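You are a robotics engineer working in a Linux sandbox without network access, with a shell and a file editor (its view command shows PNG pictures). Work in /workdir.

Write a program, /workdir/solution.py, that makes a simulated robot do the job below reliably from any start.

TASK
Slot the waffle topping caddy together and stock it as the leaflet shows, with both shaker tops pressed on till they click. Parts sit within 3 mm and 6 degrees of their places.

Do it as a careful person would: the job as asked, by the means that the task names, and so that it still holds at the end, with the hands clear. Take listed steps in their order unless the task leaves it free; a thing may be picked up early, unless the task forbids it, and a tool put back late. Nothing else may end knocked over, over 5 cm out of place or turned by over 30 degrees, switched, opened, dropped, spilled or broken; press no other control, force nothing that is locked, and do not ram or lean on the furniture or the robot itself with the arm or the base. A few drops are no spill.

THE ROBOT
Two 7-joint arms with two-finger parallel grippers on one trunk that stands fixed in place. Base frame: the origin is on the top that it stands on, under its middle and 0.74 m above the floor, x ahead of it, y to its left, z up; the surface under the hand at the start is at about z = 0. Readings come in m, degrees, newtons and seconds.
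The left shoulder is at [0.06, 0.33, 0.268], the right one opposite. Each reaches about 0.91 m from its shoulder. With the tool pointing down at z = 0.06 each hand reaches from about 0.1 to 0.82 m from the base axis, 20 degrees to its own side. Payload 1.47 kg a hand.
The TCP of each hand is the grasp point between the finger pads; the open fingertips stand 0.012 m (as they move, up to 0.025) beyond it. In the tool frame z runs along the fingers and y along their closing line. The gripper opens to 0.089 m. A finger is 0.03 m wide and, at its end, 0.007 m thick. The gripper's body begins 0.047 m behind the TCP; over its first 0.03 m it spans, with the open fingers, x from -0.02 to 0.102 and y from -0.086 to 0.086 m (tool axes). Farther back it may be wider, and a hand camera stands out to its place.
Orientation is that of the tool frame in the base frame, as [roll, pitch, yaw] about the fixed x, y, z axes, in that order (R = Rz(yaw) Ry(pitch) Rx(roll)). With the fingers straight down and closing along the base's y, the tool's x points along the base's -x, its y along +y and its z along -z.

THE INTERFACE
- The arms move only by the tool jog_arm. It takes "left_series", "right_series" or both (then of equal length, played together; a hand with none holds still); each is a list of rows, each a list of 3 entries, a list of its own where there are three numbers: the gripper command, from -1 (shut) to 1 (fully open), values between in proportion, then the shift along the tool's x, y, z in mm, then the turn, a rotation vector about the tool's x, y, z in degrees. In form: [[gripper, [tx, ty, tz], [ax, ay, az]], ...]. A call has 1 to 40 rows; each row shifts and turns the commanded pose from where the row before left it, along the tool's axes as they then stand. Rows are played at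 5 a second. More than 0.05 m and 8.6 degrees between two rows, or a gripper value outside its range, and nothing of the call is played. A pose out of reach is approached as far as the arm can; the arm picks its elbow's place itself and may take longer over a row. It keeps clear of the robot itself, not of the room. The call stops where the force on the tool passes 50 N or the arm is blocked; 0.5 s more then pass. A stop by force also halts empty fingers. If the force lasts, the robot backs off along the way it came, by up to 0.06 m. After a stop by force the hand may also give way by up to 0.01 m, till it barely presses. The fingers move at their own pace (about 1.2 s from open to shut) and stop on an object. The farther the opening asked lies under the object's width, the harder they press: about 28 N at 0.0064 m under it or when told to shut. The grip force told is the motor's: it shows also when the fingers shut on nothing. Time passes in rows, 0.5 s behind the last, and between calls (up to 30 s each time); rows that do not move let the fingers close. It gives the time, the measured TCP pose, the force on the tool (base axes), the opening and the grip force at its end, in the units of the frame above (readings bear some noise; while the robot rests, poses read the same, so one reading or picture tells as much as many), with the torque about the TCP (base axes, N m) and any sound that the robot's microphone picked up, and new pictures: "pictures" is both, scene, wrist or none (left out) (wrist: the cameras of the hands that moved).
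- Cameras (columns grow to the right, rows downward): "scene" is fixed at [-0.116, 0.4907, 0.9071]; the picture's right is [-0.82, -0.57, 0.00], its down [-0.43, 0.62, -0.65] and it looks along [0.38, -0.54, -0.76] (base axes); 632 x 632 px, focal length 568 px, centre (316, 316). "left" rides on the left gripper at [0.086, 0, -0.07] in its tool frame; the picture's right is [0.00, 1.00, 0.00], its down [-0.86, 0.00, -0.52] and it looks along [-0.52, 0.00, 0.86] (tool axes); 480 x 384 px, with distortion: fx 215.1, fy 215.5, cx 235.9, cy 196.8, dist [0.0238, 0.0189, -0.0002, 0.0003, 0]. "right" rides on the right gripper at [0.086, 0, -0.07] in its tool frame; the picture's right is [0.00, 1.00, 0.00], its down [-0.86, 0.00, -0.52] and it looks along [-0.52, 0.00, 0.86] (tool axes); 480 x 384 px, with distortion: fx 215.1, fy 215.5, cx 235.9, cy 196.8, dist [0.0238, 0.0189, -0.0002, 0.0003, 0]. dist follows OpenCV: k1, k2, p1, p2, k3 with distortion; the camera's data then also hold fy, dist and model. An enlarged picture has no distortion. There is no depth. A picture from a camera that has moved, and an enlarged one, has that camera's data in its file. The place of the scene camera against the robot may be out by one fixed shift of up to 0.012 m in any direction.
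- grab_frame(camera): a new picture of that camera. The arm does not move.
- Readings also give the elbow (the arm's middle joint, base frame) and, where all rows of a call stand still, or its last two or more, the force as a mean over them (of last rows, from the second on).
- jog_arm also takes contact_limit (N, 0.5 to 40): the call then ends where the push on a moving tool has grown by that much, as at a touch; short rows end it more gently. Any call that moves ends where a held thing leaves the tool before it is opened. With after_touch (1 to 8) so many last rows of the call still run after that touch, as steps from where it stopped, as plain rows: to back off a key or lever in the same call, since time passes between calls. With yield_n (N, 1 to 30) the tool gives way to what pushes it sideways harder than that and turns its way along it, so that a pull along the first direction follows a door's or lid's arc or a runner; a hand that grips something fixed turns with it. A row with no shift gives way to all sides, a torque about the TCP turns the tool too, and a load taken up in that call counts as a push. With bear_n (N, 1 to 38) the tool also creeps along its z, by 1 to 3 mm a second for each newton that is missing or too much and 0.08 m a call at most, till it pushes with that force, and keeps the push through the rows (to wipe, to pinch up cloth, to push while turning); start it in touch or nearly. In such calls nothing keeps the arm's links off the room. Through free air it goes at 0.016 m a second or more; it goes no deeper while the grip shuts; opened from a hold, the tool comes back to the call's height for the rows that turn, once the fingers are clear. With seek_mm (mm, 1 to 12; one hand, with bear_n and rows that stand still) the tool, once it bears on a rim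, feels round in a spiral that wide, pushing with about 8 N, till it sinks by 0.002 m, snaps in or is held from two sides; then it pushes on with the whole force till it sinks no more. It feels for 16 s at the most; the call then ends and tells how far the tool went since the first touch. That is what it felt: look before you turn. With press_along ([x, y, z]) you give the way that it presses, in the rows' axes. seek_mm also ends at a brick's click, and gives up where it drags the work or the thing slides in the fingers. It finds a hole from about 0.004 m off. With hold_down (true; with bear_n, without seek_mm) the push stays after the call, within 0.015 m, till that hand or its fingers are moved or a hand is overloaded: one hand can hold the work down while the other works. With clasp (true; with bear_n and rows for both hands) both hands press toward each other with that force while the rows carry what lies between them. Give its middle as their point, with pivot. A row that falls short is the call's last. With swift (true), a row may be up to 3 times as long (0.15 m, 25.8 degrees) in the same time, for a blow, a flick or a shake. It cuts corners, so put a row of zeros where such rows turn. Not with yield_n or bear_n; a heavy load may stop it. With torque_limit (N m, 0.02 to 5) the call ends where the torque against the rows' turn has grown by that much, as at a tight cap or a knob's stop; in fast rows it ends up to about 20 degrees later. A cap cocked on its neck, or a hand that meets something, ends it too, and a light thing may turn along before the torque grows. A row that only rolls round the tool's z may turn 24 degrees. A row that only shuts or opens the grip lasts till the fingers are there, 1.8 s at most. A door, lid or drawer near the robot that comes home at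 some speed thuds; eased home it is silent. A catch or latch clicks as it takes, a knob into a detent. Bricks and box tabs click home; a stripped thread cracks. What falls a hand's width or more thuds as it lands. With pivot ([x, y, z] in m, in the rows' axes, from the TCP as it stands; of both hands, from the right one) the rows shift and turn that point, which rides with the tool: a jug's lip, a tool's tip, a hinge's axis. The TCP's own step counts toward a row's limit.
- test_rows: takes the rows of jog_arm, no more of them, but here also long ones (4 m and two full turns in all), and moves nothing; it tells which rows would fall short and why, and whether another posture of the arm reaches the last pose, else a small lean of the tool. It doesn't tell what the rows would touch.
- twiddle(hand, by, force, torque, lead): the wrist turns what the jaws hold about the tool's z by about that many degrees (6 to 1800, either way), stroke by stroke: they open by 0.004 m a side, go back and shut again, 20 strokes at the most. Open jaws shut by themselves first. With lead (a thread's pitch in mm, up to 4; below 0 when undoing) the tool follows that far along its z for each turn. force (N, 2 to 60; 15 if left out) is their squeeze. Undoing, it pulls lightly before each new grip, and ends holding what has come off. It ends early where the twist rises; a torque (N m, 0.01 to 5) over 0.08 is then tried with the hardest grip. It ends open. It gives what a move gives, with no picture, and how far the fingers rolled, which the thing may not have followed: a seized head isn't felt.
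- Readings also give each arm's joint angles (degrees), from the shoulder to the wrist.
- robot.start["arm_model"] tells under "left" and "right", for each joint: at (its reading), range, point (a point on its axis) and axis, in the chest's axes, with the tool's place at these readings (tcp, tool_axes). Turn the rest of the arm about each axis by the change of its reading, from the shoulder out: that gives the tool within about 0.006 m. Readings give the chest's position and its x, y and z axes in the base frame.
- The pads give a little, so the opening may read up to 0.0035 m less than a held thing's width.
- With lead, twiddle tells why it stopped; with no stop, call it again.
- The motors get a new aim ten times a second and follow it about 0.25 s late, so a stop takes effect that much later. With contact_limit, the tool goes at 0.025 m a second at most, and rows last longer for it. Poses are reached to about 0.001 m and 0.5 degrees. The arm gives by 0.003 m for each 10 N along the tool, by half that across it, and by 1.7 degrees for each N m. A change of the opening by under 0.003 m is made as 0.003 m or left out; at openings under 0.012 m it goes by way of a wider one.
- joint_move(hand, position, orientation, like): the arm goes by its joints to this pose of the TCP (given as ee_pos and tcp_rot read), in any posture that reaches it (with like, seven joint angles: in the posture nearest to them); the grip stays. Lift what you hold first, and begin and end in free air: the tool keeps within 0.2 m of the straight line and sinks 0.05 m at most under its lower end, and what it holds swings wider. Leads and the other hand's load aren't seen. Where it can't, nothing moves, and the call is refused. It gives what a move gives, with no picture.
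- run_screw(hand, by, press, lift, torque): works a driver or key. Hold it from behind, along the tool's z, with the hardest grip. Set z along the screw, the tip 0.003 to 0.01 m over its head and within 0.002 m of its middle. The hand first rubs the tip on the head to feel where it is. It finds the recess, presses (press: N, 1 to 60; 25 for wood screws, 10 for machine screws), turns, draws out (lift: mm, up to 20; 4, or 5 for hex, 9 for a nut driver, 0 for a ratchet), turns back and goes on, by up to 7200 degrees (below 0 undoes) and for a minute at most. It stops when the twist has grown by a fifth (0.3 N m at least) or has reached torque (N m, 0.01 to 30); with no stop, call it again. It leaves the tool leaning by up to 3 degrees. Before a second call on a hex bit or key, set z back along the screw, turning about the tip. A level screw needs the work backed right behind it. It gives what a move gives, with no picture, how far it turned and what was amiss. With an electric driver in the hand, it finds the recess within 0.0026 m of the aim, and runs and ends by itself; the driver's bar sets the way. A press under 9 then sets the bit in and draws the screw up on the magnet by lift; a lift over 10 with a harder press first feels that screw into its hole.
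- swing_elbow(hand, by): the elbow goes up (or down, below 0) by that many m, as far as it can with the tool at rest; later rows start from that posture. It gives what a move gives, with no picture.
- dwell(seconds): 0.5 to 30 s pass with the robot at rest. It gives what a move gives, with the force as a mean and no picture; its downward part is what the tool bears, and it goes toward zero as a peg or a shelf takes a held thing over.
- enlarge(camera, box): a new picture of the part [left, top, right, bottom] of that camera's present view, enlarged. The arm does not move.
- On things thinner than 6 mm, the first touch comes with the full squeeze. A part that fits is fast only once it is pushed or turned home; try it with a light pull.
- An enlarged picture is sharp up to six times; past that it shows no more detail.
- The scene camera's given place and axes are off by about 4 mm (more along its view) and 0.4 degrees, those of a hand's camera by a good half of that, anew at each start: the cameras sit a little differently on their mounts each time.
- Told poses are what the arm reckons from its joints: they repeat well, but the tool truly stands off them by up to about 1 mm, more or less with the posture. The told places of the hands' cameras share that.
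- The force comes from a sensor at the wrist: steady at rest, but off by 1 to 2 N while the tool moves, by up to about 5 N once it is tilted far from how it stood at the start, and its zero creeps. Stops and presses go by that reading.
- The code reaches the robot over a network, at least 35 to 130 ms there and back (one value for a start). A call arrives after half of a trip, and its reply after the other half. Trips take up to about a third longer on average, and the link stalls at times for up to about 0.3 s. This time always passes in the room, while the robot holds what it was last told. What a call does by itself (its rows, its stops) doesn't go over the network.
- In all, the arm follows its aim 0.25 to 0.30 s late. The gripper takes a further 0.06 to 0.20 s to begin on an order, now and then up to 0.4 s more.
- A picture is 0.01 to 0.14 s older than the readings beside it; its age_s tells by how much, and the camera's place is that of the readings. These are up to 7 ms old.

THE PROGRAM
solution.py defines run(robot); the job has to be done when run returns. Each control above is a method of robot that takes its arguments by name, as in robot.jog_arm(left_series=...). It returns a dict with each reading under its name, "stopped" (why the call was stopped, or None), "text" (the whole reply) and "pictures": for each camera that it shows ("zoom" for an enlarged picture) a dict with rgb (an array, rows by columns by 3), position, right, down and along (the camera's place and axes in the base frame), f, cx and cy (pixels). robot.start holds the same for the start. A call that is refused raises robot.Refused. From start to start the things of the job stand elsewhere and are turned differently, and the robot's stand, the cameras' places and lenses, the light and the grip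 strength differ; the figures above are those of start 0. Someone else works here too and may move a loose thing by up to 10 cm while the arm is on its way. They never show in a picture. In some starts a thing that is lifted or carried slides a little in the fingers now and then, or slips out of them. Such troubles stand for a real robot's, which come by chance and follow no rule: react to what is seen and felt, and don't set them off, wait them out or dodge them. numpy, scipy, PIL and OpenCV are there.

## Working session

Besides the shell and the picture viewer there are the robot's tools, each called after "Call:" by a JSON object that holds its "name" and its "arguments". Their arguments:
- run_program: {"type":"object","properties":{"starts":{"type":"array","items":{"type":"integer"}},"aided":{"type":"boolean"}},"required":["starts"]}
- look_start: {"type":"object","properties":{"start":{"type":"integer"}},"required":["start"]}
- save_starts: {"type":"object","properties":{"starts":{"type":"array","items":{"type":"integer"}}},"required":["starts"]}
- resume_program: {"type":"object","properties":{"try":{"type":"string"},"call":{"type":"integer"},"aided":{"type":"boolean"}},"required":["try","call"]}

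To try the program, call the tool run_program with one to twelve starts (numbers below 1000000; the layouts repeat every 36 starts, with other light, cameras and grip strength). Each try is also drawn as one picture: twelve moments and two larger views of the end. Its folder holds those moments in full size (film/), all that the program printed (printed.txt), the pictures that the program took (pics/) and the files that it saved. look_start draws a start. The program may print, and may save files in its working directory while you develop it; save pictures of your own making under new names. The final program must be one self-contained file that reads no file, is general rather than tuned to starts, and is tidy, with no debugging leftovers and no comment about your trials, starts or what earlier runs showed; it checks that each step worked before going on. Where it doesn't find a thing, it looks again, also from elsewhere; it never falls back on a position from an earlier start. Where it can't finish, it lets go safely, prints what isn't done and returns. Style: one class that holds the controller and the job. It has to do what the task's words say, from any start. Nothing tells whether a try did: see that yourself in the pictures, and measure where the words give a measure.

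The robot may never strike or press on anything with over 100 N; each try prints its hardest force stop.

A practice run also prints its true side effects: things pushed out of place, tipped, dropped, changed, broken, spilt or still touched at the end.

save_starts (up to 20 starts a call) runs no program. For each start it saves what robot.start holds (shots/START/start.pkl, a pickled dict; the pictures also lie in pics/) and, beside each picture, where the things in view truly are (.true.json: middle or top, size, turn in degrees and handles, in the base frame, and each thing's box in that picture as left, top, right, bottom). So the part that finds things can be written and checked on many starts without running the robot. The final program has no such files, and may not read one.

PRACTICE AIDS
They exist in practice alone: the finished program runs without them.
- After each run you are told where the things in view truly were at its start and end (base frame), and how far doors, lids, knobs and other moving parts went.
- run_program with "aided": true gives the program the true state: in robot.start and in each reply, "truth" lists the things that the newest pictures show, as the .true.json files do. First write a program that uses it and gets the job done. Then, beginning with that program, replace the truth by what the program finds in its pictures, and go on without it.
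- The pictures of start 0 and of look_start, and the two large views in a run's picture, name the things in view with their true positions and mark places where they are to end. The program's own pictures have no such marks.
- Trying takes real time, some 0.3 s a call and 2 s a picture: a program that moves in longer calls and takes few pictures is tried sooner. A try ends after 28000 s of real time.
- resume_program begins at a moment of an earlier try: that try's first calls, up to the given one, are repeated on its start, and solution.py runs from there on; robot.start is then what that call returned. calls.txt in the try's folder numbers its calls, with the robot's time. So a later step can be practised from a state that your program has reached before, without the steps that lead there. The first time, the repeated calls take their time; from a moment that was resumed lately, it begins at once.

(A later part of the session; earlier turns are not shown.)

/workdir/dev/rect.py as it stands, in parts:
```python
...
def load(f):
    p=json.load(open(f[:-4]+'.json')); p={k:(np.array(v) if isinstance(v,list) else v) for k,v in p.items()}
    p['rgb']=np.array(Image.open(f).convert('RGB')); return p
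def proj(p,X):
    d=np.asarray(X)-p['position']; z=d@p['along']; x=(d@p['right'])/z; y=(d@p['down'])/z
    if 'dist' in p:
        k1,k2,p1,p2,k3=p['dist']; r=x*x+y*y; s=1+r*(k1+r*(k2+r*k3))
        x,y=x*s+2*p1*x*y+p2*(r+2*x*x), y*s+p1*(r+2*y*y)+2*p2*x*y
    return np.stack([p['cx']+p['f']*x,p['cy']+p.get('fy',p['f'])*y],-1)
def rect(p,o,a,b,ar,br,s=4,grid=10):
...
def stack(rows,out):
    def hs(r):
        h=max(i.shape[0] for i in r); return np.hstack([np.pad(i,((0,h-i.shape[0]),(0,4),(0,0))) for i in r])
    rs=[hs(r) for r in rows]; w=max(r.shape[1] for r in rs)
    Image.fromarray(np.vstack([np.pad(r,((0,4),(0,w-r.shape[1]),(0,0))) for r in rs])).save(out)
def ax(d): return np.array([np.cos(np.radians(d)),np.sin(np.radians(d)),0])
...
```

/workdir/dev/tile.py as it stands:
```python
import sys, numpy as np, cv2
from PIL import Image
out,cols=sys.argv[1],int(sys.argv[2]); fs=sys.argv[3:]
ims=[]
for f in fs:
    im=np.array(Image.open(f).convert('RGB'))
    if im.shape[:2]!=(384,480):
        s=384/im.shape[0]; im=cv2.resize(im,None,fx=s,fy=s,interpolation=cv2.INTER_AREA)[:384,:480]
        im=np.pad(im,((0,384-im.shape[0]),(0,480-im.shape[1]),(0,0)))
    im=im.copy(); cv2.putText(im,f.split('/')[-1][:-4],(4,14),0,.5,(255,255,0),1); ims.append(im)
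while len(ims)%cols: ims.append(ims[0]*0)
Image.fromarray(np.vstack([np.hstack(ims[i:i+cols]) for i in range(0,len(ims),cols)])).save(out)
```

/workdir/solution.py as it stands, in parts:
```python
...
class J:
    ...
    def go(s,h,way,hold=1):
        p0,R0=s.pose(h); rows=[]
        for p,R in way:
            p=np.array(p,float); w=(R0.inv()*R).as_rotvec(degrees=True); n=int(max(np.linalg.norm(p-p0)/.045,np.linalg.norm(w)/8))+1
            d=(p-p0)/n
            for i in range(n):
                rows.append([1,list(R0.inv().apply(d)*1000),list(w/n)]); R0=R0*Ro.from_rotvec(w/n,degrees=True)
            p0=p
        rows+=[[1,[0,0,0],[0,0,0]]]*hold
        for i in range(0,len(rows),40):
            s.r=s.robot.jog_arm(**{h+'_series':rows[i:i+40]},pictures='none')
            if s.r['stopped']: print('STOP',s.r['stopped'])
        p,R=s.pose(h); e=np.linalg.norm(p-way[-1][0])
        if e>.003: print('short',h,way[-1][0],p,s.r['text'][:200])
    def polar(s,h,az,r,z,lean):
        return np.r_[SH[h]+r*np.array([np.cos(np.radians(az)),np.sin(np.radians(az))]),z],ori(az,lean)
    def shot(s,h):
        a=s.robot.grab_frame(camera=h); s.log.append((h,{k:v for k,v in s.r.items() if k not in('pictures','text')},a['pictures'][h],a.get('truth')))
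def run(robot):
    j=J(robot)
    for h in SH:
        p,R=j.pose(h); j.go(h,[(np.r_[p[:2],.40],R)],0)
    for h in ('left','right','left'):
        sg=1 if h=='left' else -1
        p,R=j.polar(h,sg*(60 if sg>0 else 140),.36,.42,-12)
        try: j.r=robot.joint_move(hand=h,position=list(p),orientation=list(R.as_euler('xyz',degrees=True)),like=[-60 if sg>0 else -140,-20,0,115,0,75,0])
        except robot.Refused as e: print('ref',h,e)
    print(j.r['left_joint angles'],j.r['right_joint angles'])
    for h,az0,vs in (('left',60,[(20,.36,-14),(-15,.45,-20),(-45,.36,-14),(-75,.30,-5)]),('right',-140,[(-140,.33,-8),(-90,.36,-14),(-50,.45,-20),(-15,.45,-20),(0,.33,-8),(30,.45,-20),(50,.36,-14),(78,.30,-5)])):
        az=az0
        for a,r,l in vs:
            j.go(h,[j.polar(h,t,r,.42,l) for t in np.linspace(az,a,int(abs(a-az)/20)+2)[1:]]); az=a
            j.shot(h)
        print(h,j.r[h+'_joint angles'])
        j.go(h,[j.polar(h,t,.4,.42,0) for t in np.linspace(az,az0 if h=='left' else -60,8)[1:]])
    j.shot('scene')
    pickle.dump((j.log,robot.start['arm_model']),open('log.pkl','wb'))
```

View /workdir/tmp/a.png

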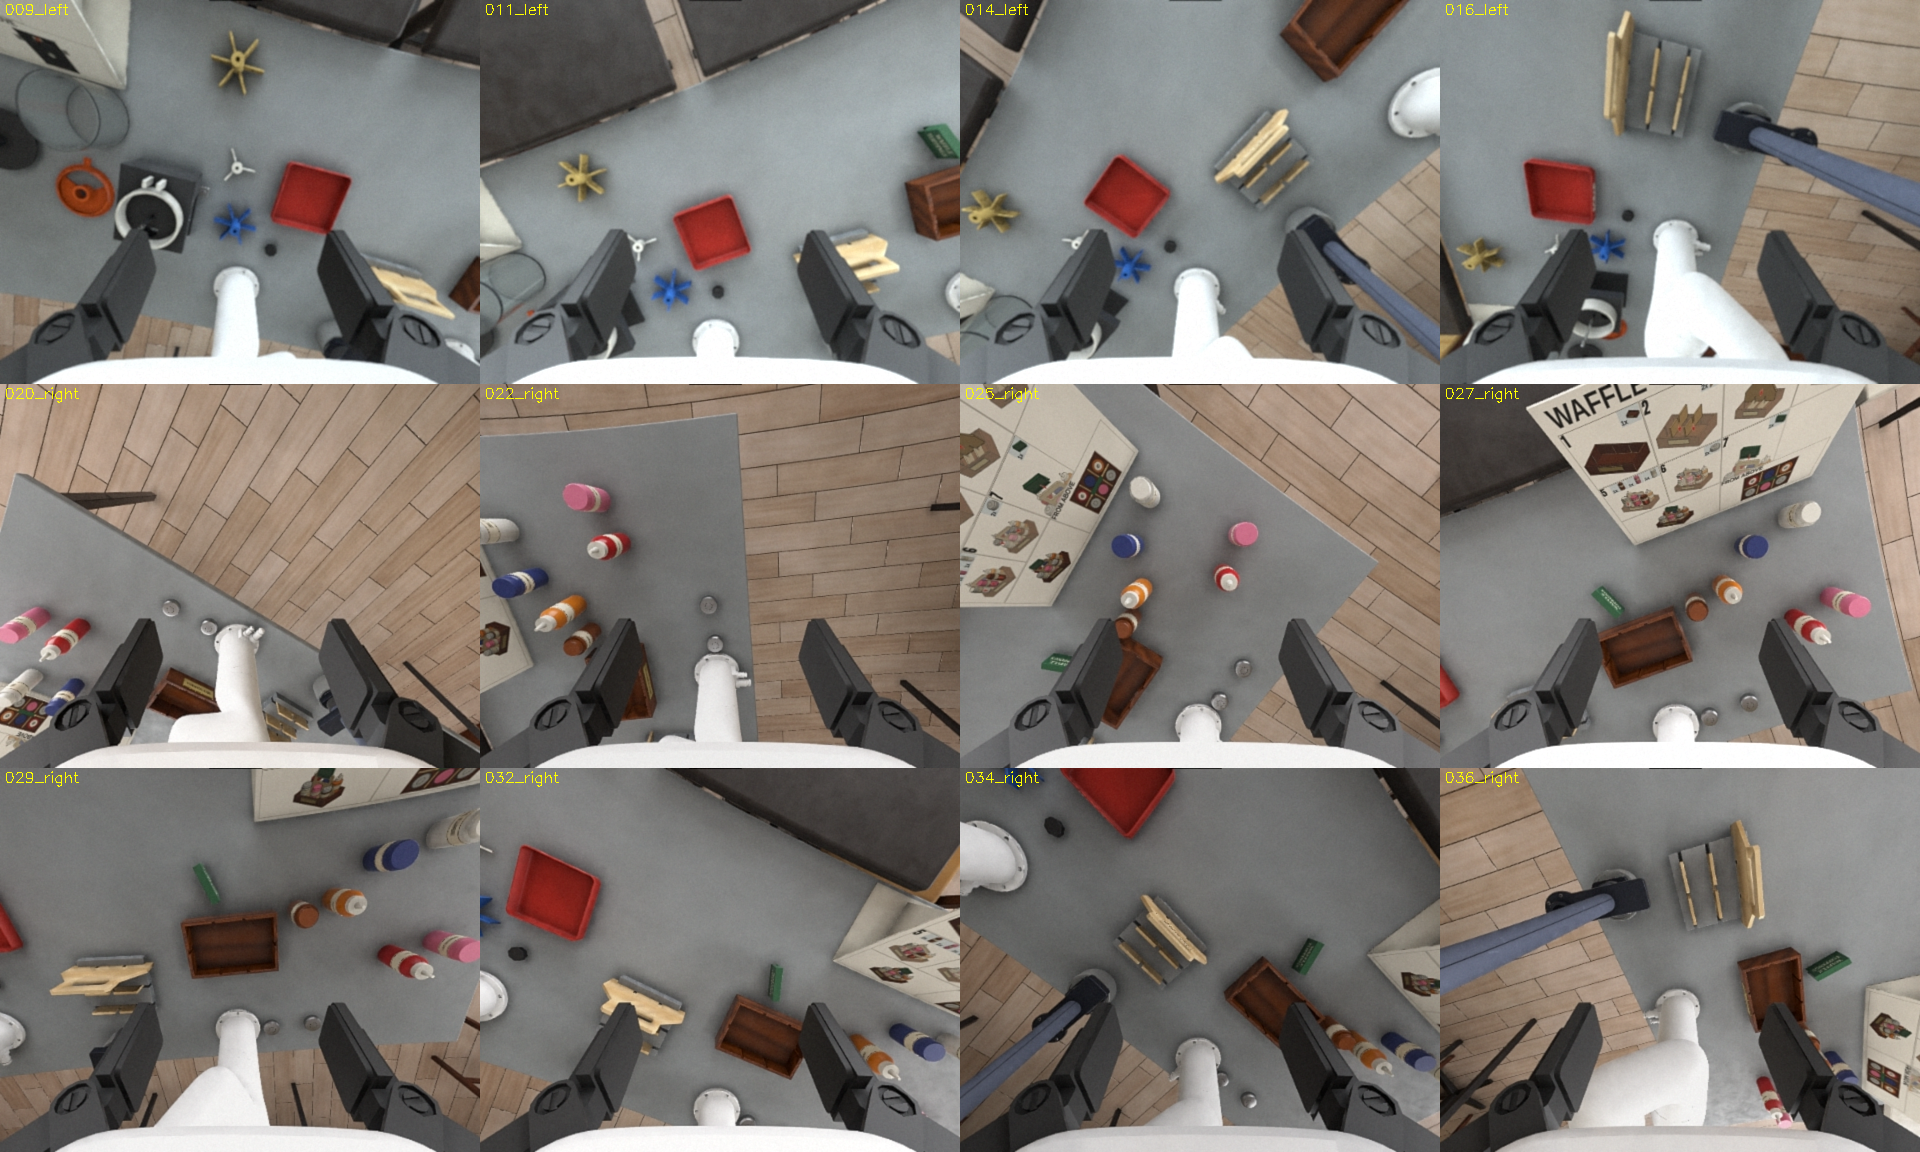

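```bash
cd /workdir
python3 - <<'E'
s=open('solution.py').read()
s=s.replace("""            j.go(h,[j.polar(h,t,r,.42,l) for t in np.linspace(az,a,int(abs(a-az)/20)+2)[1:]]); az=a
""","""            p,R=j.polar(h,a,r,.42,l); az=a
            try: j.r=robot.joint_move(hand=h,position=list(p),orientation=list(R.as_euler('xyz',degrees=True)),like=[-a if h=='left' else a,-20,0,115,0,75,0])
            except robot.Refused as e: print('ref',h,a,e)
""").replace("print(j.r['left_joint angles'],j.r['right_joint angles'])","pass").replace("print(h,j.r[h+'_joint angles'])","pass").replace("if e>.003","if e>.01")
s=s.replace("""        j.go(h,[j.polar(h,t,.4,.42,0) for t in np.linspace(az,az0 if h=='left' else -60,8)[1:]])
""","""        if h=='left':
            p,R=j.polar(h,60,.4,.42,0); j.r=robot.joint_move(hand=h,position=list(p),orientation=list(R.as_euler('xyz',degrees=True)),like=[-60,-20,0,115,0,75,0])
""").replace("    j.shot('scene')\n","")
open('solution.py','w').write(s)
E
```

```text
(no output)
```

Call:
{"name": "run_program", "arguments": {"starts": [38,40,42,43,47,51,57,58,65,70], "aided": true}}

```text
start 38: the program ran to its end; ended at 35 s after 30 calls; force stops 0; side effects: none; picture: runs/009_start38/film.png
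truly, at the start (base frame, m): cross divider middle [0.258, 0.465, 0.028], turned -73.0 degrees; cross divider middle [0.311, 0.481, 0.028], turned -73.0 degrees; handle board middle [0.364, 0.497, 0.072], turned -73.0 degrees; toppings sign middle [0.508, 0.396, 0.022], turned -130.0 degrees; sugar shaker middle [0.086, -0.063, 0.043], turned 97.0 degrees; cinnamon shaker middle [0.484, 0.256, 0.043], turned 34.0 degrees; caramel sauce bottle middle [0.087, -0.22, 0.065], turned -145.0 degrees; sprinkles jar middle [0.322, -0.002, 0.044], turned -141.0 degrees; blueberry jar middle [0.384, -0.206, 0.044], turned -90.0 degrees; shaker top middle [0.385, 0.135, 0.009], turned -131.0 degrees; shaker top middle [0.336, -0.094, 0.009], turned 31.0 degrees; leaflet middle [0.578, -0.101, 0.133], turned -94.0 degrees; caddy base middle [0.266, 0.203, 0.024], turned -94.0 degrees; divider rest middle [0.311, 0.481, 0.011], turned -73.0 degrees
truly, at the end (base frame, m): cross divider middle [0.258, 0.465, 0.028], turned -73.0 degrees; cross divider middle [0.311, 0.481, 0.028], turned -73.0 degrees; handle board middle [0.364, 0.497, 0.072], turned -73.0 degrees; toppings sign middle [0.508, 0.396, 0.022], turned -130.0 degrees; sugar shaker middle [0.086, -0.063, 0.043], turned 97.0 degrees; cinnamon shaker middle [0.484, 0.256, 0.043], turned 34.0 degrees; strawberry sauce bottle middle [0.169, -0.012, 0.065], turned -107.0 degrees; caramel sauce bottle middle [0.087, -0.22, 0.065], turned -145.0 degrees; sprinkles jar middle [0.322, -0.002, 0.044], turned -141.0 degrees; blueberry jar middle [0.384, -0.206, 0.044], turned -90.0 degrees; shaker top middle [0.385, 0.135, 0.009], turned -131.0 degrees; shaker top middle [0.336, -0.094, 0.009], turned 31.0 degrees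; thumb nut middle [0.263, 0.815, 0.008], turned -94.0 degrees

start 40: the program ran to its end; ended at 35 s after 30 calls; force stops 0; side effects: none; picture: runs/009_start40/film.png
truly, at the start (base frame, m): cross divider middle [0.34, 0.315, 0.028], turned -74.0 degrees; cross divider middle [0.393, 0.33, 0.028], turned -74.0 degrees; handle board middle [0.446, 0.346, 0.072], turned -74.0 degrees; toppings sign middle [0.192, 0.214, 0.022], turned -112.0 degrees; sugar shaker middle [0.379, -0.165, 0.043], turned 22.0 degrees; cinnamon shaker middle [0.182, -0.182, 0.043], turned 112.0 degrees; strawberry sauce bottle middle [0.377, -0.248, 0.065], turned 157.0 degrees; caramel sauce bottle middle [0.368, -0.35, 0.065], turned 50.0 degrees; sprinkles jar middle [0.28, -0.268, 0.044], turned -106.0 degrees; blueberry jar middle [0.496, 0.072, 0.044], turned -18.0 degrees; shaker top middle [0.261, -0.168, 0.009], turned 105.0 degrees; shaker top middle [0.103, -0.157, 0.009], turned -91.0 degrees; divider rest middle [0.393, 0.33, 0.011], turned -74.0 degrees; caddy base middle [0.301, 0.024, 0.024], turned -91.0 degrees; scrap tray middle [0.425, 0.586, 0.015], turned -91.0 degrees; leaflet middle [0.628, -0.264, 0.133], turned -91.0 degrees
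truly, at the end (base frame, m): cross divider middle [0.34, 0.315, 0.028], turned -74.0 degrees; cross divider middle [0.393, 0.33, 0.028], turned -74.0 degrees; handle board middle [0.446, 0.346, 0.072], turned -74.0 degrees; toppings sign middle [0.192, 0.214, 0.022], turned -112.0 degrees; sugar shaker middle [0.379, -0.165, 0.043], turned 22.0 degrees; cinnamon shaker middle [0.182, -0.182, 0.043], turned 112.0 degrees; strawberry sauce bottle middle [0.377, -0.248, 0.065], turned 157.0 degrees; caramel sauce bottle middle [0.368, -0.35, 0.065], turned 50.0 degrees; sprinkles jar middle [0.28, -0.268, 0.044], turned -106.0 degrees; blueberry jar middle [0.496, 0.072, 0.044], turned -18.0 degrees; shaker top middle [0.261, -0.168, 0.009], turned 105.0 degrees; shaker top middle [0.103, -0.157, 0.009], turned -91.0 degrees; portion wheel middle [0.318, 0.744, 0.026], turned -91.0 degrees; thumb nut middle [0.266, 0.635, 0.008], turned -91.0 degrees; caddy base middle [0.301, 0.024, 0.024], turned -91.0 degrees

start 42: the program ran to its end; ended at 37 s after 30 calls; force stops 0; side effects: none; picture: runs/009_start42/film.png
truly, at the start (base frame, m): cross divider middle [0.167, -0.053, 0.028], turned -98.0 degrees; cross divider middle [0.222, -0.06, 0.028], turned -98.0 degrees; handle board middle [0.276, -0.068, 0.072], turned -98.0 degrees; toppings sign middle [0.576, -0.231, 0.022], turned 96.0 degrees; sugar shaker middle [0.532, -0.738, 0.043], turned -173.0 degrees; cinnamon shaker middle [0.386, -0.506, 0.043], turned 7.0 degrees; strawberry sauce bottle middle [0.464, -0.283, 0.065], turned 64.0 degrees; caramel sauce bottle middle [0.4, -0.711, 0.065], turned -5.0 degrees; sprinkles jar middle [0.485, -0.566, 0.044], turned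 161.0 degrees; shaker top middle [0.145, -0.254, 0.009], turned 33.0 degrees; shaker top middle [0.192, -0.325, 0.009], turned -2.0 degrees; leaflet middle [0.675, -0.592, 0.133], turned -85.0 degrees; divider rest middle [0.222, -0.06, 0.011], turned -98.0 degrees; caddy base middle [0.318, -0.342, 0.024], turned -85.0 degrees; scrap tray middle [0.377, 0.23, 0.015], turned -85.0 degrees
truly, at the end (base frame, m): cross divider middle [0.167, -0.053, 0.028], turned -98.0 degrees; cross divider middle [0.222, -0.06, 0.028], turned -98.0 degrees; handle board middle [0.276, -0.068, 0.072], turned -98.0 degrees; toppings sign middle [0.576, -0.231, 0.022], turned 96.0 degrees; sugar shaker middle [0.532, -0.738, 0.043], turned -173.0 degrees; strawberry sauce bottle middle [0.464, -0.283, 0.065], turned 64.0 degrees; sprinkles jar middle [0.485, -0.566, 0.044], turned 161.0 degrees; blueberry jar middle [0.082, -0.512, 0.044], turned 101.0 degrees; shaker top middle [0.145, -0.254, 0.009], turned 33.0 degrees; shaker top middle [0.192, -0.325, 0.009], turned -2.0 degrees; divider rest middle [0.222, -0.06, 0.011], turned -98.0 degrees; baffle plate middle [0.22, 0.743, 0.01], turned -85.0 degrees

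start 43: the program ran to its end; ended at 34 s after 30 calls; force stops 0; side effects: none; picture: runs/009_start43/film.png
truly, at the start (base frame, m): cross divider middle [0.166, 0.064, 0.028], turned -73.0 degrees; cross divider middle [0.219, 0.08, 0.028], turned -73.0 degrees; handle board middle [0.271, 0.096, 0.072], turned -73.0 degrees; toppings sign middle [0.155, -0.224, 0.022], turned 6.0 degrees; sugar shaker middle [0.457, -0.22, 0.043], turned 51.0 degrees; cinnamon shaker middle [0.42, -0.304, 0.043], turned -89.0 degrees; strawberry sauce bottle middle [0.409, -0.104, 0.065], turned -180.0 degrees; caramel sauce bottle middle [0.341, -0.425, 0.065], turned -81.0 degrees; sprinkles jar middle [0.334, -0.593, 0.044], turned 31.0 degrees; blueberry jar middle [0.224, -0.356, 0.044], turned 10.0 degrees; shaker top middle [0.076, -0.456, 0.009], turned 98.0 degrees; shaker top middle [0.145, -0.425, 0.009], turned 97.0 degrees; caddy base middle [0.291, -0.145, 0.024], turned -88.0 degrees; divider rest middle [0.219, 0.08, 0.011], turned -73.0 degrees; leaflet middle [0.62, -0.354, 0.133], turned -84.0 degrees
truly, at the end (base frame, m): cross divider middle [0.166, 0.064, 0.028], turned -73.0 degrees; cross divider middle [0.219, 0.08, 0.028], turned -73.0 degrees; handle board middle [0.271, 0.096, 0.072], turned -73.0 degrees; toppings sign middle [0.155, -0.224, 0.022], turned 6.0 degrees; sugar shaker middle [0.457, -0.22, 0.043], turned 51.0 degrees; cinnamon shaker middle [0.42, -0.304, 0.043], turned -89.0 degrees; strawberry sauce bottle middle [0.409, -0.104, 0.065], turned -180.0 degrees; sprinkles jar middle [0.334, -0.593, 0.044], turned 31.0 degrees; blueberry jar middle [0.224, -0.356, 0.044], turned 10.0 degrees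; shaker top middle [0.145, -0.425, 0.009], turned 97.0 degrees; portion wheel middle [0.26, 0.574, 0.026], turned -88.0 degrees; divider rest middle [0.219, 0.08, 0.011], turned -73.0 degrees

start 47: the program ran to its end; ended at 37 s after 30 calls; force stops 0; side effects: none; picture: runs/009_start47/film.png
truly, at the start (base frame, m): cross divider middle [0.205, 0.307, 0.028], turned -109.0 degrees; cross divider middle [0.256, 0.289, 0.028], turned -109.0 degrees; handle board middle [0.308, 0.271, 0.072], turned -109.0 degrees; toppings sign middle [0.078, 0.152, 0.022], turned 140.0 degrees; sugar shaker middle [0.327, -0.101, 0.043], turned -104.0 degrees; cinnamon shaker middle [0.127, -0.057, 0.043], turned -48.0 degrees; strawberry sauce bottle middle [0.451, -0.277, 0.065], turned 125.0 degrees; caramel sauce bottle middle [0.463, 0.044, 0.065], turned -17.0 degrees; sprinkles jar middle [0.324, -0.245, 0.044], turned -179.0 degrees; blueberry jar middle [0.289, -0.326, 0.044], turned -131.0 degrees; shaker top middle [-0.01, -0.154, 0.009], turned 121.0 degrees; shaker top middle [0.388, -0.026, 0.009], turned 11.0 degrees; leaflet middle [0.602, -0.23, 0.133], turned -89.0 degrees; caddy base middle [0.266, 0.047, 0.024], turned -89.0 degrees; divider rest middle [0.256, 0.289, 0.011], turned -109.0 degrees
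truly, at the end (base frame, m): cross divider middle [0.205, 0.307, 0.028], turned -109.0 degrees; cross divider middle [0.256, 0.289, 0.028], turned -109.0 degrees; handle board middle [0.308, 0.271, 0.072], turned -109.0 degrees; toppings sign middle [0.078, 0.152, 0.022], turned 140.0 degrees; sugar shaker middle [0.327, -0.101, 0.043], turned -104.0 degrees; cinnamon shaker middle [0.127, -0.057, 0.043], turned -48.0 degrees; strawberry sauce bottle middle [0.451, -0.277, 0.065], turned 125.0 degrees; caramel sauce bottle middle [0.463, 0.044, 0.065], turned -17.0 degrees; sprinkles jar middle [0.324, -0.245, 0.044], turned -179.0 degrees; blueberry jar middle [0.289, -0.326, 0.044], turned -131.0 degrees; shaker top middle [-0.01, -0.154, 0.009], turned 121.0 degrees; shaker top middle [0.388, -0.026, 0.009], turned 11.0 degrees; portion wheel middle [0.26, 0.767, 0.026], turned -89.0 degrees; thumb nut middle [0.211, 0.656, 0.008], turned -89.0 degrees; scrap tray middle [0.371, 0.613, 0.015], turned -89.0 degrees; caddy base middle [0.266, 0.047, 0.024], turned -89.0 degrees

start 51: the program ran to its end; ended at 36 s after 30 calls; force stops 0; side effects: none; picture: runs/009_start51/film.png
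truly, at the start (base frame, m): cross divider middle [0.295, 0.441, 0.028], turned -86.0 degrees; cross divider middle [0.349, 0.445, 0.028], turned -86.0 degrees; handle board middle [0.404, 0.449, 0.072], turned -86.0 degrees; toppings sign middle [0.019, 0.178, 0.022], turned -152.0 degrees; sugar shaker middle [0.384, -0.075, 0.043], turned -42.0 degrees; strawberry sauce bottle middle [0.25, -0.202, 0.065], turned -77.0 degrees; caramel sauce bottle middle [0.449, 0.162, 0.065], turned 75.0 degrees; sprinkles jar middle [0.296, 0.011, 0.044], turned 100.0 degrees; blueberry jar middle [0.16, 0.015, 0.044], turned 129.0 degrees; shaker top middle [0.366, -0.202, 0.009], turned -177.0 degrees; shaker top middle [0.385, -0.312, 0.009], turned 110.0 degrees; divider rest middle [0.349, 0.445, 0.011], turned -86.0 degrees; leaflet middle [0.609, -0.028, 0.133], turned -85.0 degrees; caddy base middle [0.285, 0.165, 0.024], turned -86.0 degrees; scrap tray middle [0.354, 0.736, 0.015], turned -86.0 degrees
truly, at the end (base frame, m): cross divider middle [0.295, 0.441, 0.028], turned -86.0 degrees; cross divider middle [0.349, 0.445, 0.028], turned -86.0 degrees; handle board middle [0.404, 0.449, 0.072], turned -86.0 degrees; toppings sign middle [0.019, 0.178, 0.022], turned -152.0 degrees; sugar shaker middle [0.384, -0.075, 0.043], turned -42.0 degrees; cinnamon shaker middle [0.135, 0.205, 0.043], turned -2.0 degrees; strawberry sauce bottle middle [0.25, -0.202, 0.065], turned -77.0 degrees; caramel sauce bottle middle [0.449, 0.162, 0.065], turned 75.0 degrees; sprinkles jar middle [0.296, 0.011, 0.044], turned 100.0 degrees; blueberry jar middle [0.16, 0.015, 0.044], turned 129.0 degrees; shaker top middle [0.366, -0.202, 0.009], turned -177.0 degrees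; shaker top middle [0.385, -0.312, 0.009], turned 110.0 degrees; thumb nut middle [0.191, 0.769, 0.008], turned -86.0 degrees; scrap tray middle [0.354, 0.736, 0.015], turned -86.0 degrees

start 57: the program ran to its end; ended at 39 s after 30 calls; force stops 0; side effects: none; picture: runs/009_start57/film.png
truly, at the start (base frame, m): cross divider middle [0.359, 0.202, 0.028], turned -106.0 degrees; cross divider middle [0.412, 0.188, 0.028], turned -106.0 degrees; handle board middle [0.465, 0.173, 0.072], turned -106.0 degrees; toppings sign middle [0.069, 0.117, 0.022], turned 160.0 degrees; sugar shaker middle [0.248, -0.461, 0.043], turned 26.0 degrees; cinnamon shaker middle [0.412, 0.007, 0.043], turned 177.0 degrees; strawberry sauce bottle middle [0.498, -0.104, 0.065], turned 100.0 degrees; caramel sauce bottle middle [0.245, -0.547, 0.065], turned 126.0 degrees; sprinkles jar middle [0.418, -0.38, 0.044], turned -81.0 degrees; blueberry jar middle [0.08, -0.23, 0.044], turned 140.0 degrees; shaker top middle [0.079, -0.071, 0.009], turned 52.0 degrees; shaker top middle [0.422, -0.299, 0.009], turned -27.0 degrees; divider rest middle [0.412, 0.188, 0.011], turned -106.0 degrees; caddy base middle [0.287, -0.075, 0.024], turned -94.0 degrees; leaflet middle [0.599, -0.379, 0.133], turned -94.0 degrees
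truly, at the end (base frame, m): cross divider middle [0.359, 0.202, 0.028], turned -106.0 degrees; cross divider middle [0.412, 0.188, 0.028], turned -106.0 degrees; handle board middle [0.465, 0.173, 0.072], turned -106.0 degrees; toppings sign middle [0.069, 0.117, 0.022], turned 160.0 degrees; sugar shaker middle [0.248, -0.461, 0.043], turned 26.0 degrees; cinnamon shaker middle [0.412, 0.007, 0.043], turned 177.0 degrees; strawberry sauce bottle middle [0.498, -0.104, 0.065], turned 100.0 degrees; caramel sauce bottle middle [0.245, -0.547, 0.065], turned 126.0 degrees; sprinkles jar middle [0.418, -0.38, 0.044], turned -81.0 degrees; blueberry jar middle [0.08, -0.23, 0.044], turned 140.0 degrees; shaker top middle [0.079, -0.071, 0.009], turned 52.0 degrees; shaker top middle [0.422, -0.299, 0.009], turned -27.0 degrees; caddy base middle [0.287, -0.075, 0.024], turned -94.0 degrees

start 58: the program ran to its end; ended at 38 s after 30 calls; force stops 0; side effects: none; picture: runs/009_start58/film.png
truly, at the start (base frame, m): cross divider middle [0.179, 0.352, 0.028], turned -87.0 degrees; cross divider middle [0.234, 0.355, 0.028], turned -87.0 degrees; handle board middle [0.289, 0.357, 0.072], turned -87.0 degrees; sugar shaker middle [0.397, -0.156, 0.043], turned -81.0 degrees; cinnamon shaker middle [0.386, 0.011, 0.043], turned 79.0 degrees; strawberry sauce bottle middle [0.261, -0.304, 0.065], turned 146.0 degrees; caramel sauce bottle middle [0.312, -0.381, 0.065], turned -14.0 degrees; sprinkles jar middle [0.343, -0.08, 0.044], turned -54.0 degrees; blueberry jar middle [0.473, 0.078, 0.044], turned -10.0 degrees; shaker top middle [0.329, -0.206, 0.009], turned 145.0 degrees; shaker top middle [0.121, 0.006, 0.009], turned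 -9.0 degrees; leaflet middle [0.621, -0.179, 0.133], turned -83.0 degrees; caddy base middle [0.257, 0.062, 0.024], turned -83.0 degrees; divider rest middle [0.234, 0.355, 0.011], turned -87.0 degrees; scrap tray middle [0.302, 0.636, 0.015], turned -83.0 degrees
truly, at the end (base frame, m): cross divider middle [0.179, 0.352, 0.028], turned -87.0 degrees; cross divider middle [0.234, 0.355, 0.028], turned -87.0 degrees; handle board middle [0.289, 0.357, 0.072], turned -87.0 degrees; toppings sign middle [0.051, 0.117, 0.022], turned 93.0 degrees; sugar shaker middle [0.397, -0.156, 0.043], turned -81.0 degrees; cinnamon shaker middle [0.386, 0.011, 0.043], turned 79.0 degrees; strawberry sauce bottle middle [0.261, -0.304, 0.065], turned 146.0 degrees; caramel sauce bottle middle [0.312, -0.381, 0.065], turned -14.0 degrees; sprinkles jar middle [0.343, -0.08, 0.044], turned -54.0 degrees; blueberry jar middle [0.473, 0.078, 0.044], turned -10.0 degrees; shaker top middle [0.329, -0.206, 0.009], turned 145.0 degrees; shaker top middle [0.121, 0.006, 0.009], turned -9.0 degrees; scrap tray middle [0.302, 0.636, 0.015], turned -83.0 degrees; portion wheel middle [0.176, 0.777, 0.026], turned -83.0 degrees; thumb nut middle [0.138, 0.662, 0.008], turned -83.0 degrees; caddy base middle [0.257, 0.062, 0.024], turned -83.0 degrees

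start 65: the program ran to its end; ended at 34 s after 30 calls; force stops 0; side effects: none; picture: runs/009_start65/film.png
truly, at the start (base frame, m): cross divider middle [0.195, 0.272, 0.028], turned -114.0 degrees; cross divider middle [0.245, 0.25, 0.028], turned -114.0 degrees; handle board middle [0.295, 0.227, 0.072], turned -114.0 degrees; toppings sign middle [0.145, -0.125, 0.022], turned -98.0 degrees; sugar shaker middle [0.395, -0.212, 0.043], turned 83.0 degrees; cinnamon shaker middle [0.212, -0.528, 0.043], turned -164.0 degrees; strawberry sauce bottle middle [0.048, -0.191, 0.065], turned -110.0 degrees; caramel sauce bottle middle [0.372, -0.316, 0.065], turned 32.0 degrees; sprinkles jar middle [0.279, -0.385, 0.044], turned -152.0 degrees; shaker top middle [0.285, -0.295, 0.009], turned 126.0 degrees; shaker top middle [0.443, -0.07, 0.009], turned -135.0 degrees; leaflet middle [0.603, -0.376, 0.133], turned -95.0 degrees; caddy base middle [0.293, -0.069, 0.024], turned -95.0 degrees
truly, at the end (base frame, m): cross divider middle [0.195, 0.272, 0.028], turned -114.0 degrees; cross divider middle [0.245, 0.25, 0.028], turned -114.0 degrees; handle board middle [0.295, 0.227, 0.072], turned -114.0 degrees; toppings sign middle [0.145, -0.125, 0.022], turned -98.0 degrees; sugar shaker middle [0.395, -0.212, 0.043], turned 83.0 degrees; cinnamon shaker middle [0.212, -0.528, 0.043], turned -164.0 degrees; strawberry sauce bottle middle [0.048, -0.191, 0.065], turned -110.0 degrees; caramel sauce bottle middle [0.372, -0.316, 0.065], turned 32.0 degrees; sprinkles jar middle [0.279, -0.385, 0.044], turned -152.0 degrees; blueberry jar middle [0.2, -0.215, 0.044], turned 34.0 degrees; shaker top middle [0.285, -0.295, 0.009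], turned 126.0 degrees; shaker top middle [0.443, -0.07, 0.009], turned -135.0 degrees; thumb nut middle [0.293, 0.543, 0.008], turned -95.0 degrees; caddy base middle [0.293, -0.069, 0.024], turned -95.0 degrees

start 70: the program ran to its end; ended at 36 s after 30 calls; force stops 0; side effects: none; picture: runs/009_start70/film.png
truly, at the start (base frame, m): cross divider middle [0.232, -0.169, 0.028], turned -119.0 degrees; handle board middle [0.28, -0.195, 0.072], turned -119.0 degrees; toppings sign middle [0.167, -0.457, 0.022], turned -27.0 degrees; sugar shaker middle [0.391, -0.591, 0.043], turned 44.0 degrees; cinnamon shaker middle [0.504, -0.348, 0.043], turned -159.0 degrees; strawberry sauce bottle middle [0.477, -0.428, 0.065], turned -70.0 degrees; caramel sauce bottle middle [0.189, -0.551, 0.065], turned -114.0 degrees; sprinkles jar middle [0.441, -0.846, 0.044], turned 93.0 degrees; blueberry jar middle [0.411, -0.674, 0.044], turned 48.0 degrees; shaker top middle [0.192, -0.38, 0.009], turned -10.0 degrees; shaker top middle [0.269, -0.687, 0.009], turned -128.0 degrees; scrap tray middle [0.38, 0.158, 0.015], turned -86.0 degrees; divider rest middle [0.232, -0.169, 0.011], turned -119.0 degrees
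truly, at the end (base frame, m): cross divider middle [0.184, -0.143, 0.028], turned -119.0 degrees; cross divider middle [0.232, -0.169, 0.028], turned -119.0 degrees; handle board middle [0.28, -0.195, 0.072], turned -119.0 degrees; toppings sign middle [0.167, -0.457, 0.022], turned -27.0 degrees; sugar shaker middle [0.391, -0.591, 0.043], turned 44.0 degrees; cinnamon shaker middle [0.504, -0.348, 0.043], turned -159.0 degrees; strawberry sauce bottle middle [0.477, -0.428, 0.065], turned -70.0 degrees; caramel sauce bottle middle [0.189, -0.551, 0.065], turned -114.0 degrees; sprinkles jar middle [0.441, -0.846, 0.044], turned 93.0 degrees; blueberry jar middle [0.411, -0.674, 0.044], turned 48.0 degrees; shaker top middle [0.192, -0.38, 0.009], turned -10.0 degrees; shaker top middle [0.269, -0.687, 0.009], turned -128.0 degrees; cereal hopper middle [0.403, 0.666, 0.055], turned -86.0 degrees; baffle plate middle [0.231, 0.674, 0.01], turned -86.0 degrees; hopper lid middle [0.29, 0.844, 0.017], turned -86.0 degrees; divider rest middle [0.232, -0.169, 0.011], turned -119.0 degrees
```

```bash
cd /workdir; cat > dev/data.py <<'E'
import sys; sys.path.insert(0,'/workdir/dev')
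import pickle, glob, numpy as np, os, json
from lay import truth as truth0
def surveys():
    for d in sorted(glob.glob('/workdir/runs/00[89]_start*')):
        s=int(d.split('start')[1]); log,am=pickle.load(open(d+'/log.pkl','rb'))
        log=[l for l in log if l[0]!='scene']
        yield s,log,am,alltruth(s,log)
def alltruth(s,log=()):
    T=[]
    for t in truth0(s%36)+[t for l in log for t in (l[3] or [])]:
        if not any(u['name']==t['name'] and np.linalg.norm(np.subtract(u['centre'],t['centre']))<.01 for u in T): T.append(t)
    return T
E
cat > dev/col.py <<'E'
from data import *
from rect import *
S={}
tiles=[]
for s,log,am,T in surveys():
    for h,r,p,_ in log:
        im=cv2.GaussianBlur(p['rgb'].astype(np.float32),(0,0),.8)+4
        gx,gy=np.meshgrid(np.arange(.05,.6,.02),np.arange(-.6,.6,.02)); X=np.stack([gx,gy,0*gx],-1).reshape(-1,3)
        X=X[(X-p['position'])@p['along']>.1]
        uv=proj(p,X); ok=(uv[:,0]>0)&(uv[:,0]<479)&(uv[:,1]>0)&(uv[:,1]<230); c=im[uv[ok,1].astype(int),uv[ok,0].astype(int)]
        if len(c)<30: continue
        c=c[c.max(1)/c.min(1)<1.3]; tab=np.median(c,0)
        S.setdefault('TAB',[]).append([np.log(tab[0]/tab[1]),np.log(tab[2]/tab[1]),tab.mean()])
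        def samp(name,X):
            X=np.array(X,float)
            if (X-p['position'])@p['along']<.1: return
            u,v=proj(p,X)
            if 0<u<479 and 0<v<230:
                k=im[int(v),int(u)]/tab; S.setdefault(name,[]).append([np.log(k[0]/k[1]),np.log(k[2]/k[1]),np.log(k.mean())])
        for t in T:
            c=np.array(t['centre']); d=p['position']-c; el=np.degrees(np.arctan2(np.hypot(*d[:2]),d[2])); d[2]=0; d/=np.linalg.norm(d); n=t['name']
            if t['size'][0]==.048:
                if el>25: samp(n+' side',[*(c+d*.024)[:2],.02]); samp('label',[*(c+d*.024)[:2],.055+.005*('bottle' in n)])
                if 'bottle' not in n: samp(n+' top',[*c[:2],.086])
                else: samp(n+' shoulder',[*(c+d*.021)[:2],.085]); samp('cap',[*(c+d*.01)[:2],.105])
            if n=='shaker top': samp(n,[*c[:2],.017])
            if n=='toppings sign': samp(n,[*c[:2],.044])
            if n=='caddy base': samp(n+' floor',[*c[:2],.005]); samp(n+' rim',[*(c+ax(t['yaw'])*.099)[:2],.048])
            if n=='handle board': samp(n,[*c[:2],.07])
            if n=='cross divider': samp(n,[*(c+ax(t['yaw'])*.03)[:2],.047])
            if n=='scrap tray': samp(n,[*c[:2],.005])
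            if n=='divider rest': samp(n,[*(c+ax(t['yaw']+90)*-.027)[:2],.021])
            if n=='leaflet': samp(n,np.array([*c[:2],0])+ax(t['yaw'])*.15+ax(t['yaw']+90)*(-.0965+.585*.13)+[0,0,.811*.13])
        for x,y in((.55,.1),(.3,-.7),(.1,.1),(.5,.4),(.1,-.6)): samp('table',[x,y,0])
        samp('floor',[-.5,-.7,-.74]); samp('floor',[-.6,0,-.74]); samp('arm',[.06,-.33,.06]); samp('arm',[.06,.33,.06])
for k in sorted(S):
    a=np.array(S[k]); print(f'{k:34s}{len(a):4d}',*[' '.join(f'{x:5.2f}' for x in np.percentile(a[:,i],[8,50,92]))+' |' for i in range(3)])
E
python3 dev/col.py; python3 dev/tile.py tmp/a.png 4 $(for d in runs/009_start{38,40,42,43,47,51}; do ls $d/pics/*t.png | tail -n +3 | sed -n '4p;9p'; done)
```

```text
TAB                                132 -0.05  0.01  0.04 | -0.09 -0.01  0.05 | 107.08 131.61 163.30 |
blueberry jar side                  33 -0.13 -0.09 -0.05 |  0.36  0.46  0.54 | -1.07 -0.87 -0.64 |
blueberry jar top                   43 -0.12 -0.10 -0.07 |  0.44  0.54  0.56 | -0.50 -0.42 -0.31 |
caddy base floor                    58  0.49  0.54  0.58 | -0.47 -0.38 -0.29 | -0.87 -0.79 -0.68 |
caddy base rim                      49  0.31  0.48  0.81 | -0.85 -0.30 -0.13 | -1.69 -0.94 -0.70 |
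cap                                 75  0.02  0.03  0.06 | -0.07 -0.05 -0.03 |  0.23  0.39  0.51 |
caramel sauce bottle shoulder       35  0.41  0.55  0.61 | -1.48 -0.86 -0.48 | -0.42 -0.22  0.03 |
caramel sauce bottle side           27  0.48  0.55  0.59 | -0.95 -0.76 -0.46 | -0.78 -0.50 -0.18 |
cinnamon shaker side                34  0.27  0.44  0.54 | -0.42 -0.25 -0.09 | -1.08 -0.77 -0.51 |
cinnamon shaker top                 40  0.54  0.57  0.62 | -0.60 -0.45 -0.39 | -0.49 -0.38 -0.32 |
cross divider                       83  0.14  0.17  0.20 | -0.35 -0.28 -0.23 | -0.22  0.01  0.14 |
divider rest                        45  0.02  0.02  0.05 | -0.06 -0.03 -0.01 | -0.37 -0.28 -0.19 |
floor                               67 -0.04  0.02  0.13 | -0.11 -0.01  0.16 | -1.39 -0.31  0.32 |
handle board                        45  0.12  0.14  0.19 | -0.33 -0.26 -0.21 | -0.12  0.26  0.45 |
label                              171  0.04  0.08  0.19 | -0.16 -0.11 -0.06 | -0.14  0.12  0.47 |
leaflet                             39  0.03  0.04  0.05 | -0.07 -0.06 -0.05 |  0.29  0.37  0.44 |
scrap tray                          29  1.22  1.28  1.32 | -0.23 -0.19 -0.16 | -0.64 -0.58 -0.51 |
shaker top                          84  0.02  0.04  0.06 | -0.03 -0.01  0.00 | -0.23 -0.12  0.04 |
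sprinkles jar side                  26  0.54  0.59  0.61 |  0.13  0.18  0.23 | -0.49 -0.36 -0.09 |
sprinkles jar top                   44  0.53  0.59  0.62 |  0.19  0.21  0.22 |  0.15  0.20  0.28 |
strawberry sauce bottle shoulder    49  0.68  1.12  1.36 | -0.11 -0.02  0.04 | -0.66 -0.48 -0.17 |
strawberry sauce bottle side        41  0.74  1.11  1.26 |  0.01  0.04  0.07 | -1.01 -0.86 -0.61 |
sugar shaker side                   31  0.01  0.04  0.06 | -0.06 -0.05 -0.03 | -0.32 -0.11  0.14 |
sugar shaker top                    49  0.00  0.03  0.04 | -0.05 -0.04 -0.02 |  0.41  0.48  0.56 |
table                              264 -0.02 -0.00  0.14 | -0.11  0.00  0.01 | -0.28  0.02  0.17 |
toppings sign                       42 -0.50 -0.45 -0.39 | -0.34 -0.31 -0.27 | -0.67 -0.58 -0.51 |
```

View /workdir/tmp/a.png

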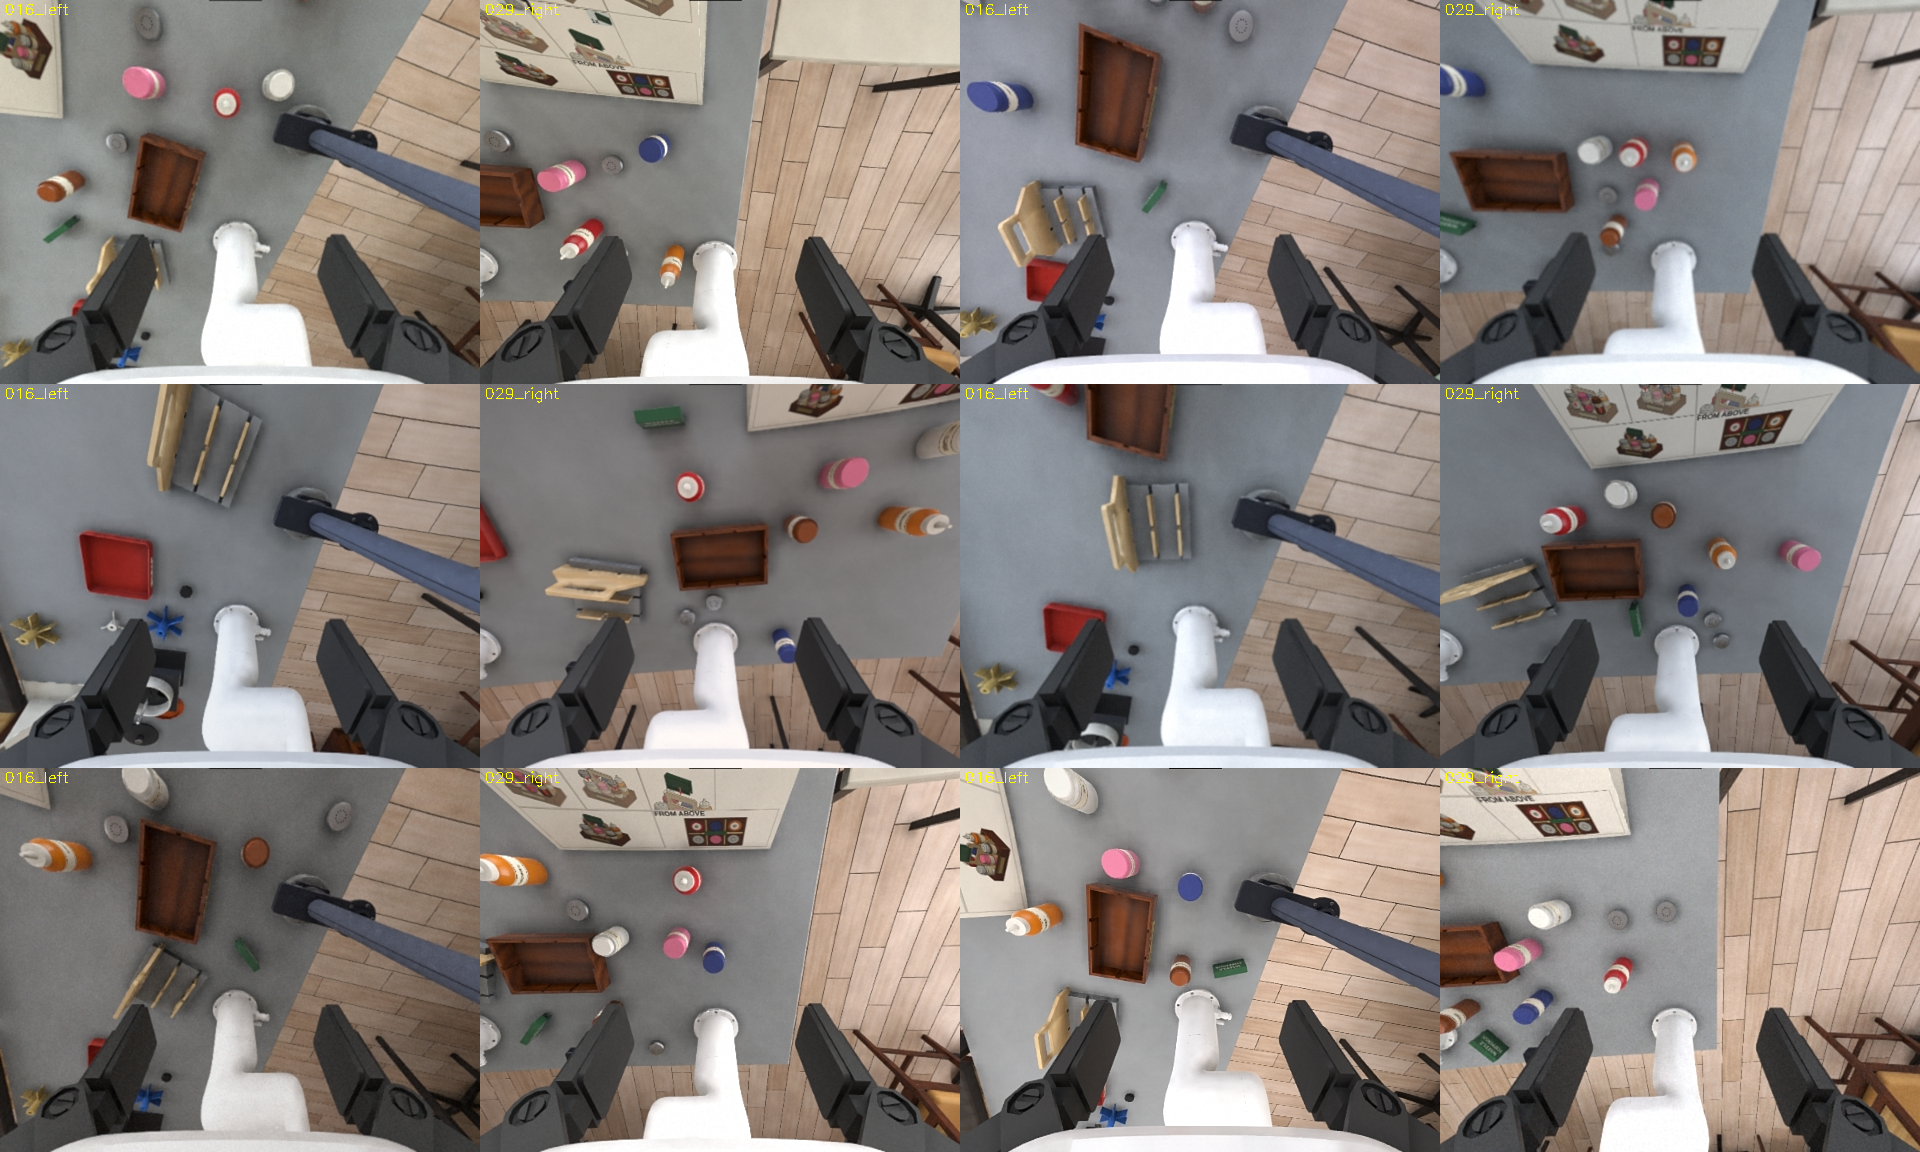

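```bash
cd /workdir
cat > dev/cont.py <<'E'
from rect import *
L=lambda n:load(f'/workdir/runs/006_start0/pics/{n:03d}_zoom.png'); Z=np.array([0,0,1.])
ims=[]
for n,c,H in ((33,[.411,-.317],100),(38,[.344,-.169],100),(44,[.3,-.275],140),(50,[.201,-.283],100),(56,[.432,-.14],40)):
    p=L(n); c=np.array([*c,0]); d=p['position']-c; d[2]=0; d/=np.linalg.norm(d); a=np.cross(Z,d)
    ims.append(rect(p,c,a,Z,(-32,32),(-30,H+10),s=5.5))
stack([ims],'/workdir/tmp/a.png')
import pickle
from data import *
s,log,am,T=next(surveys())
print(s)
ims=[]
for i in (3,11):
    p=log[i][2]
    ims+= [rect(p,[0,0,.07],[1,0,0],[0,1,0],(-160,100),(-90,90),s=1.8,grid=20),rect(p,[0,0,0],[1,0,0],[0,0,1],(-200,100),(-20,420),s=1.2,grid=20)]
stack([ims],'/workdir/tmp/b.png')
E
cd dev; python3 cont.py
```

```text
37
```

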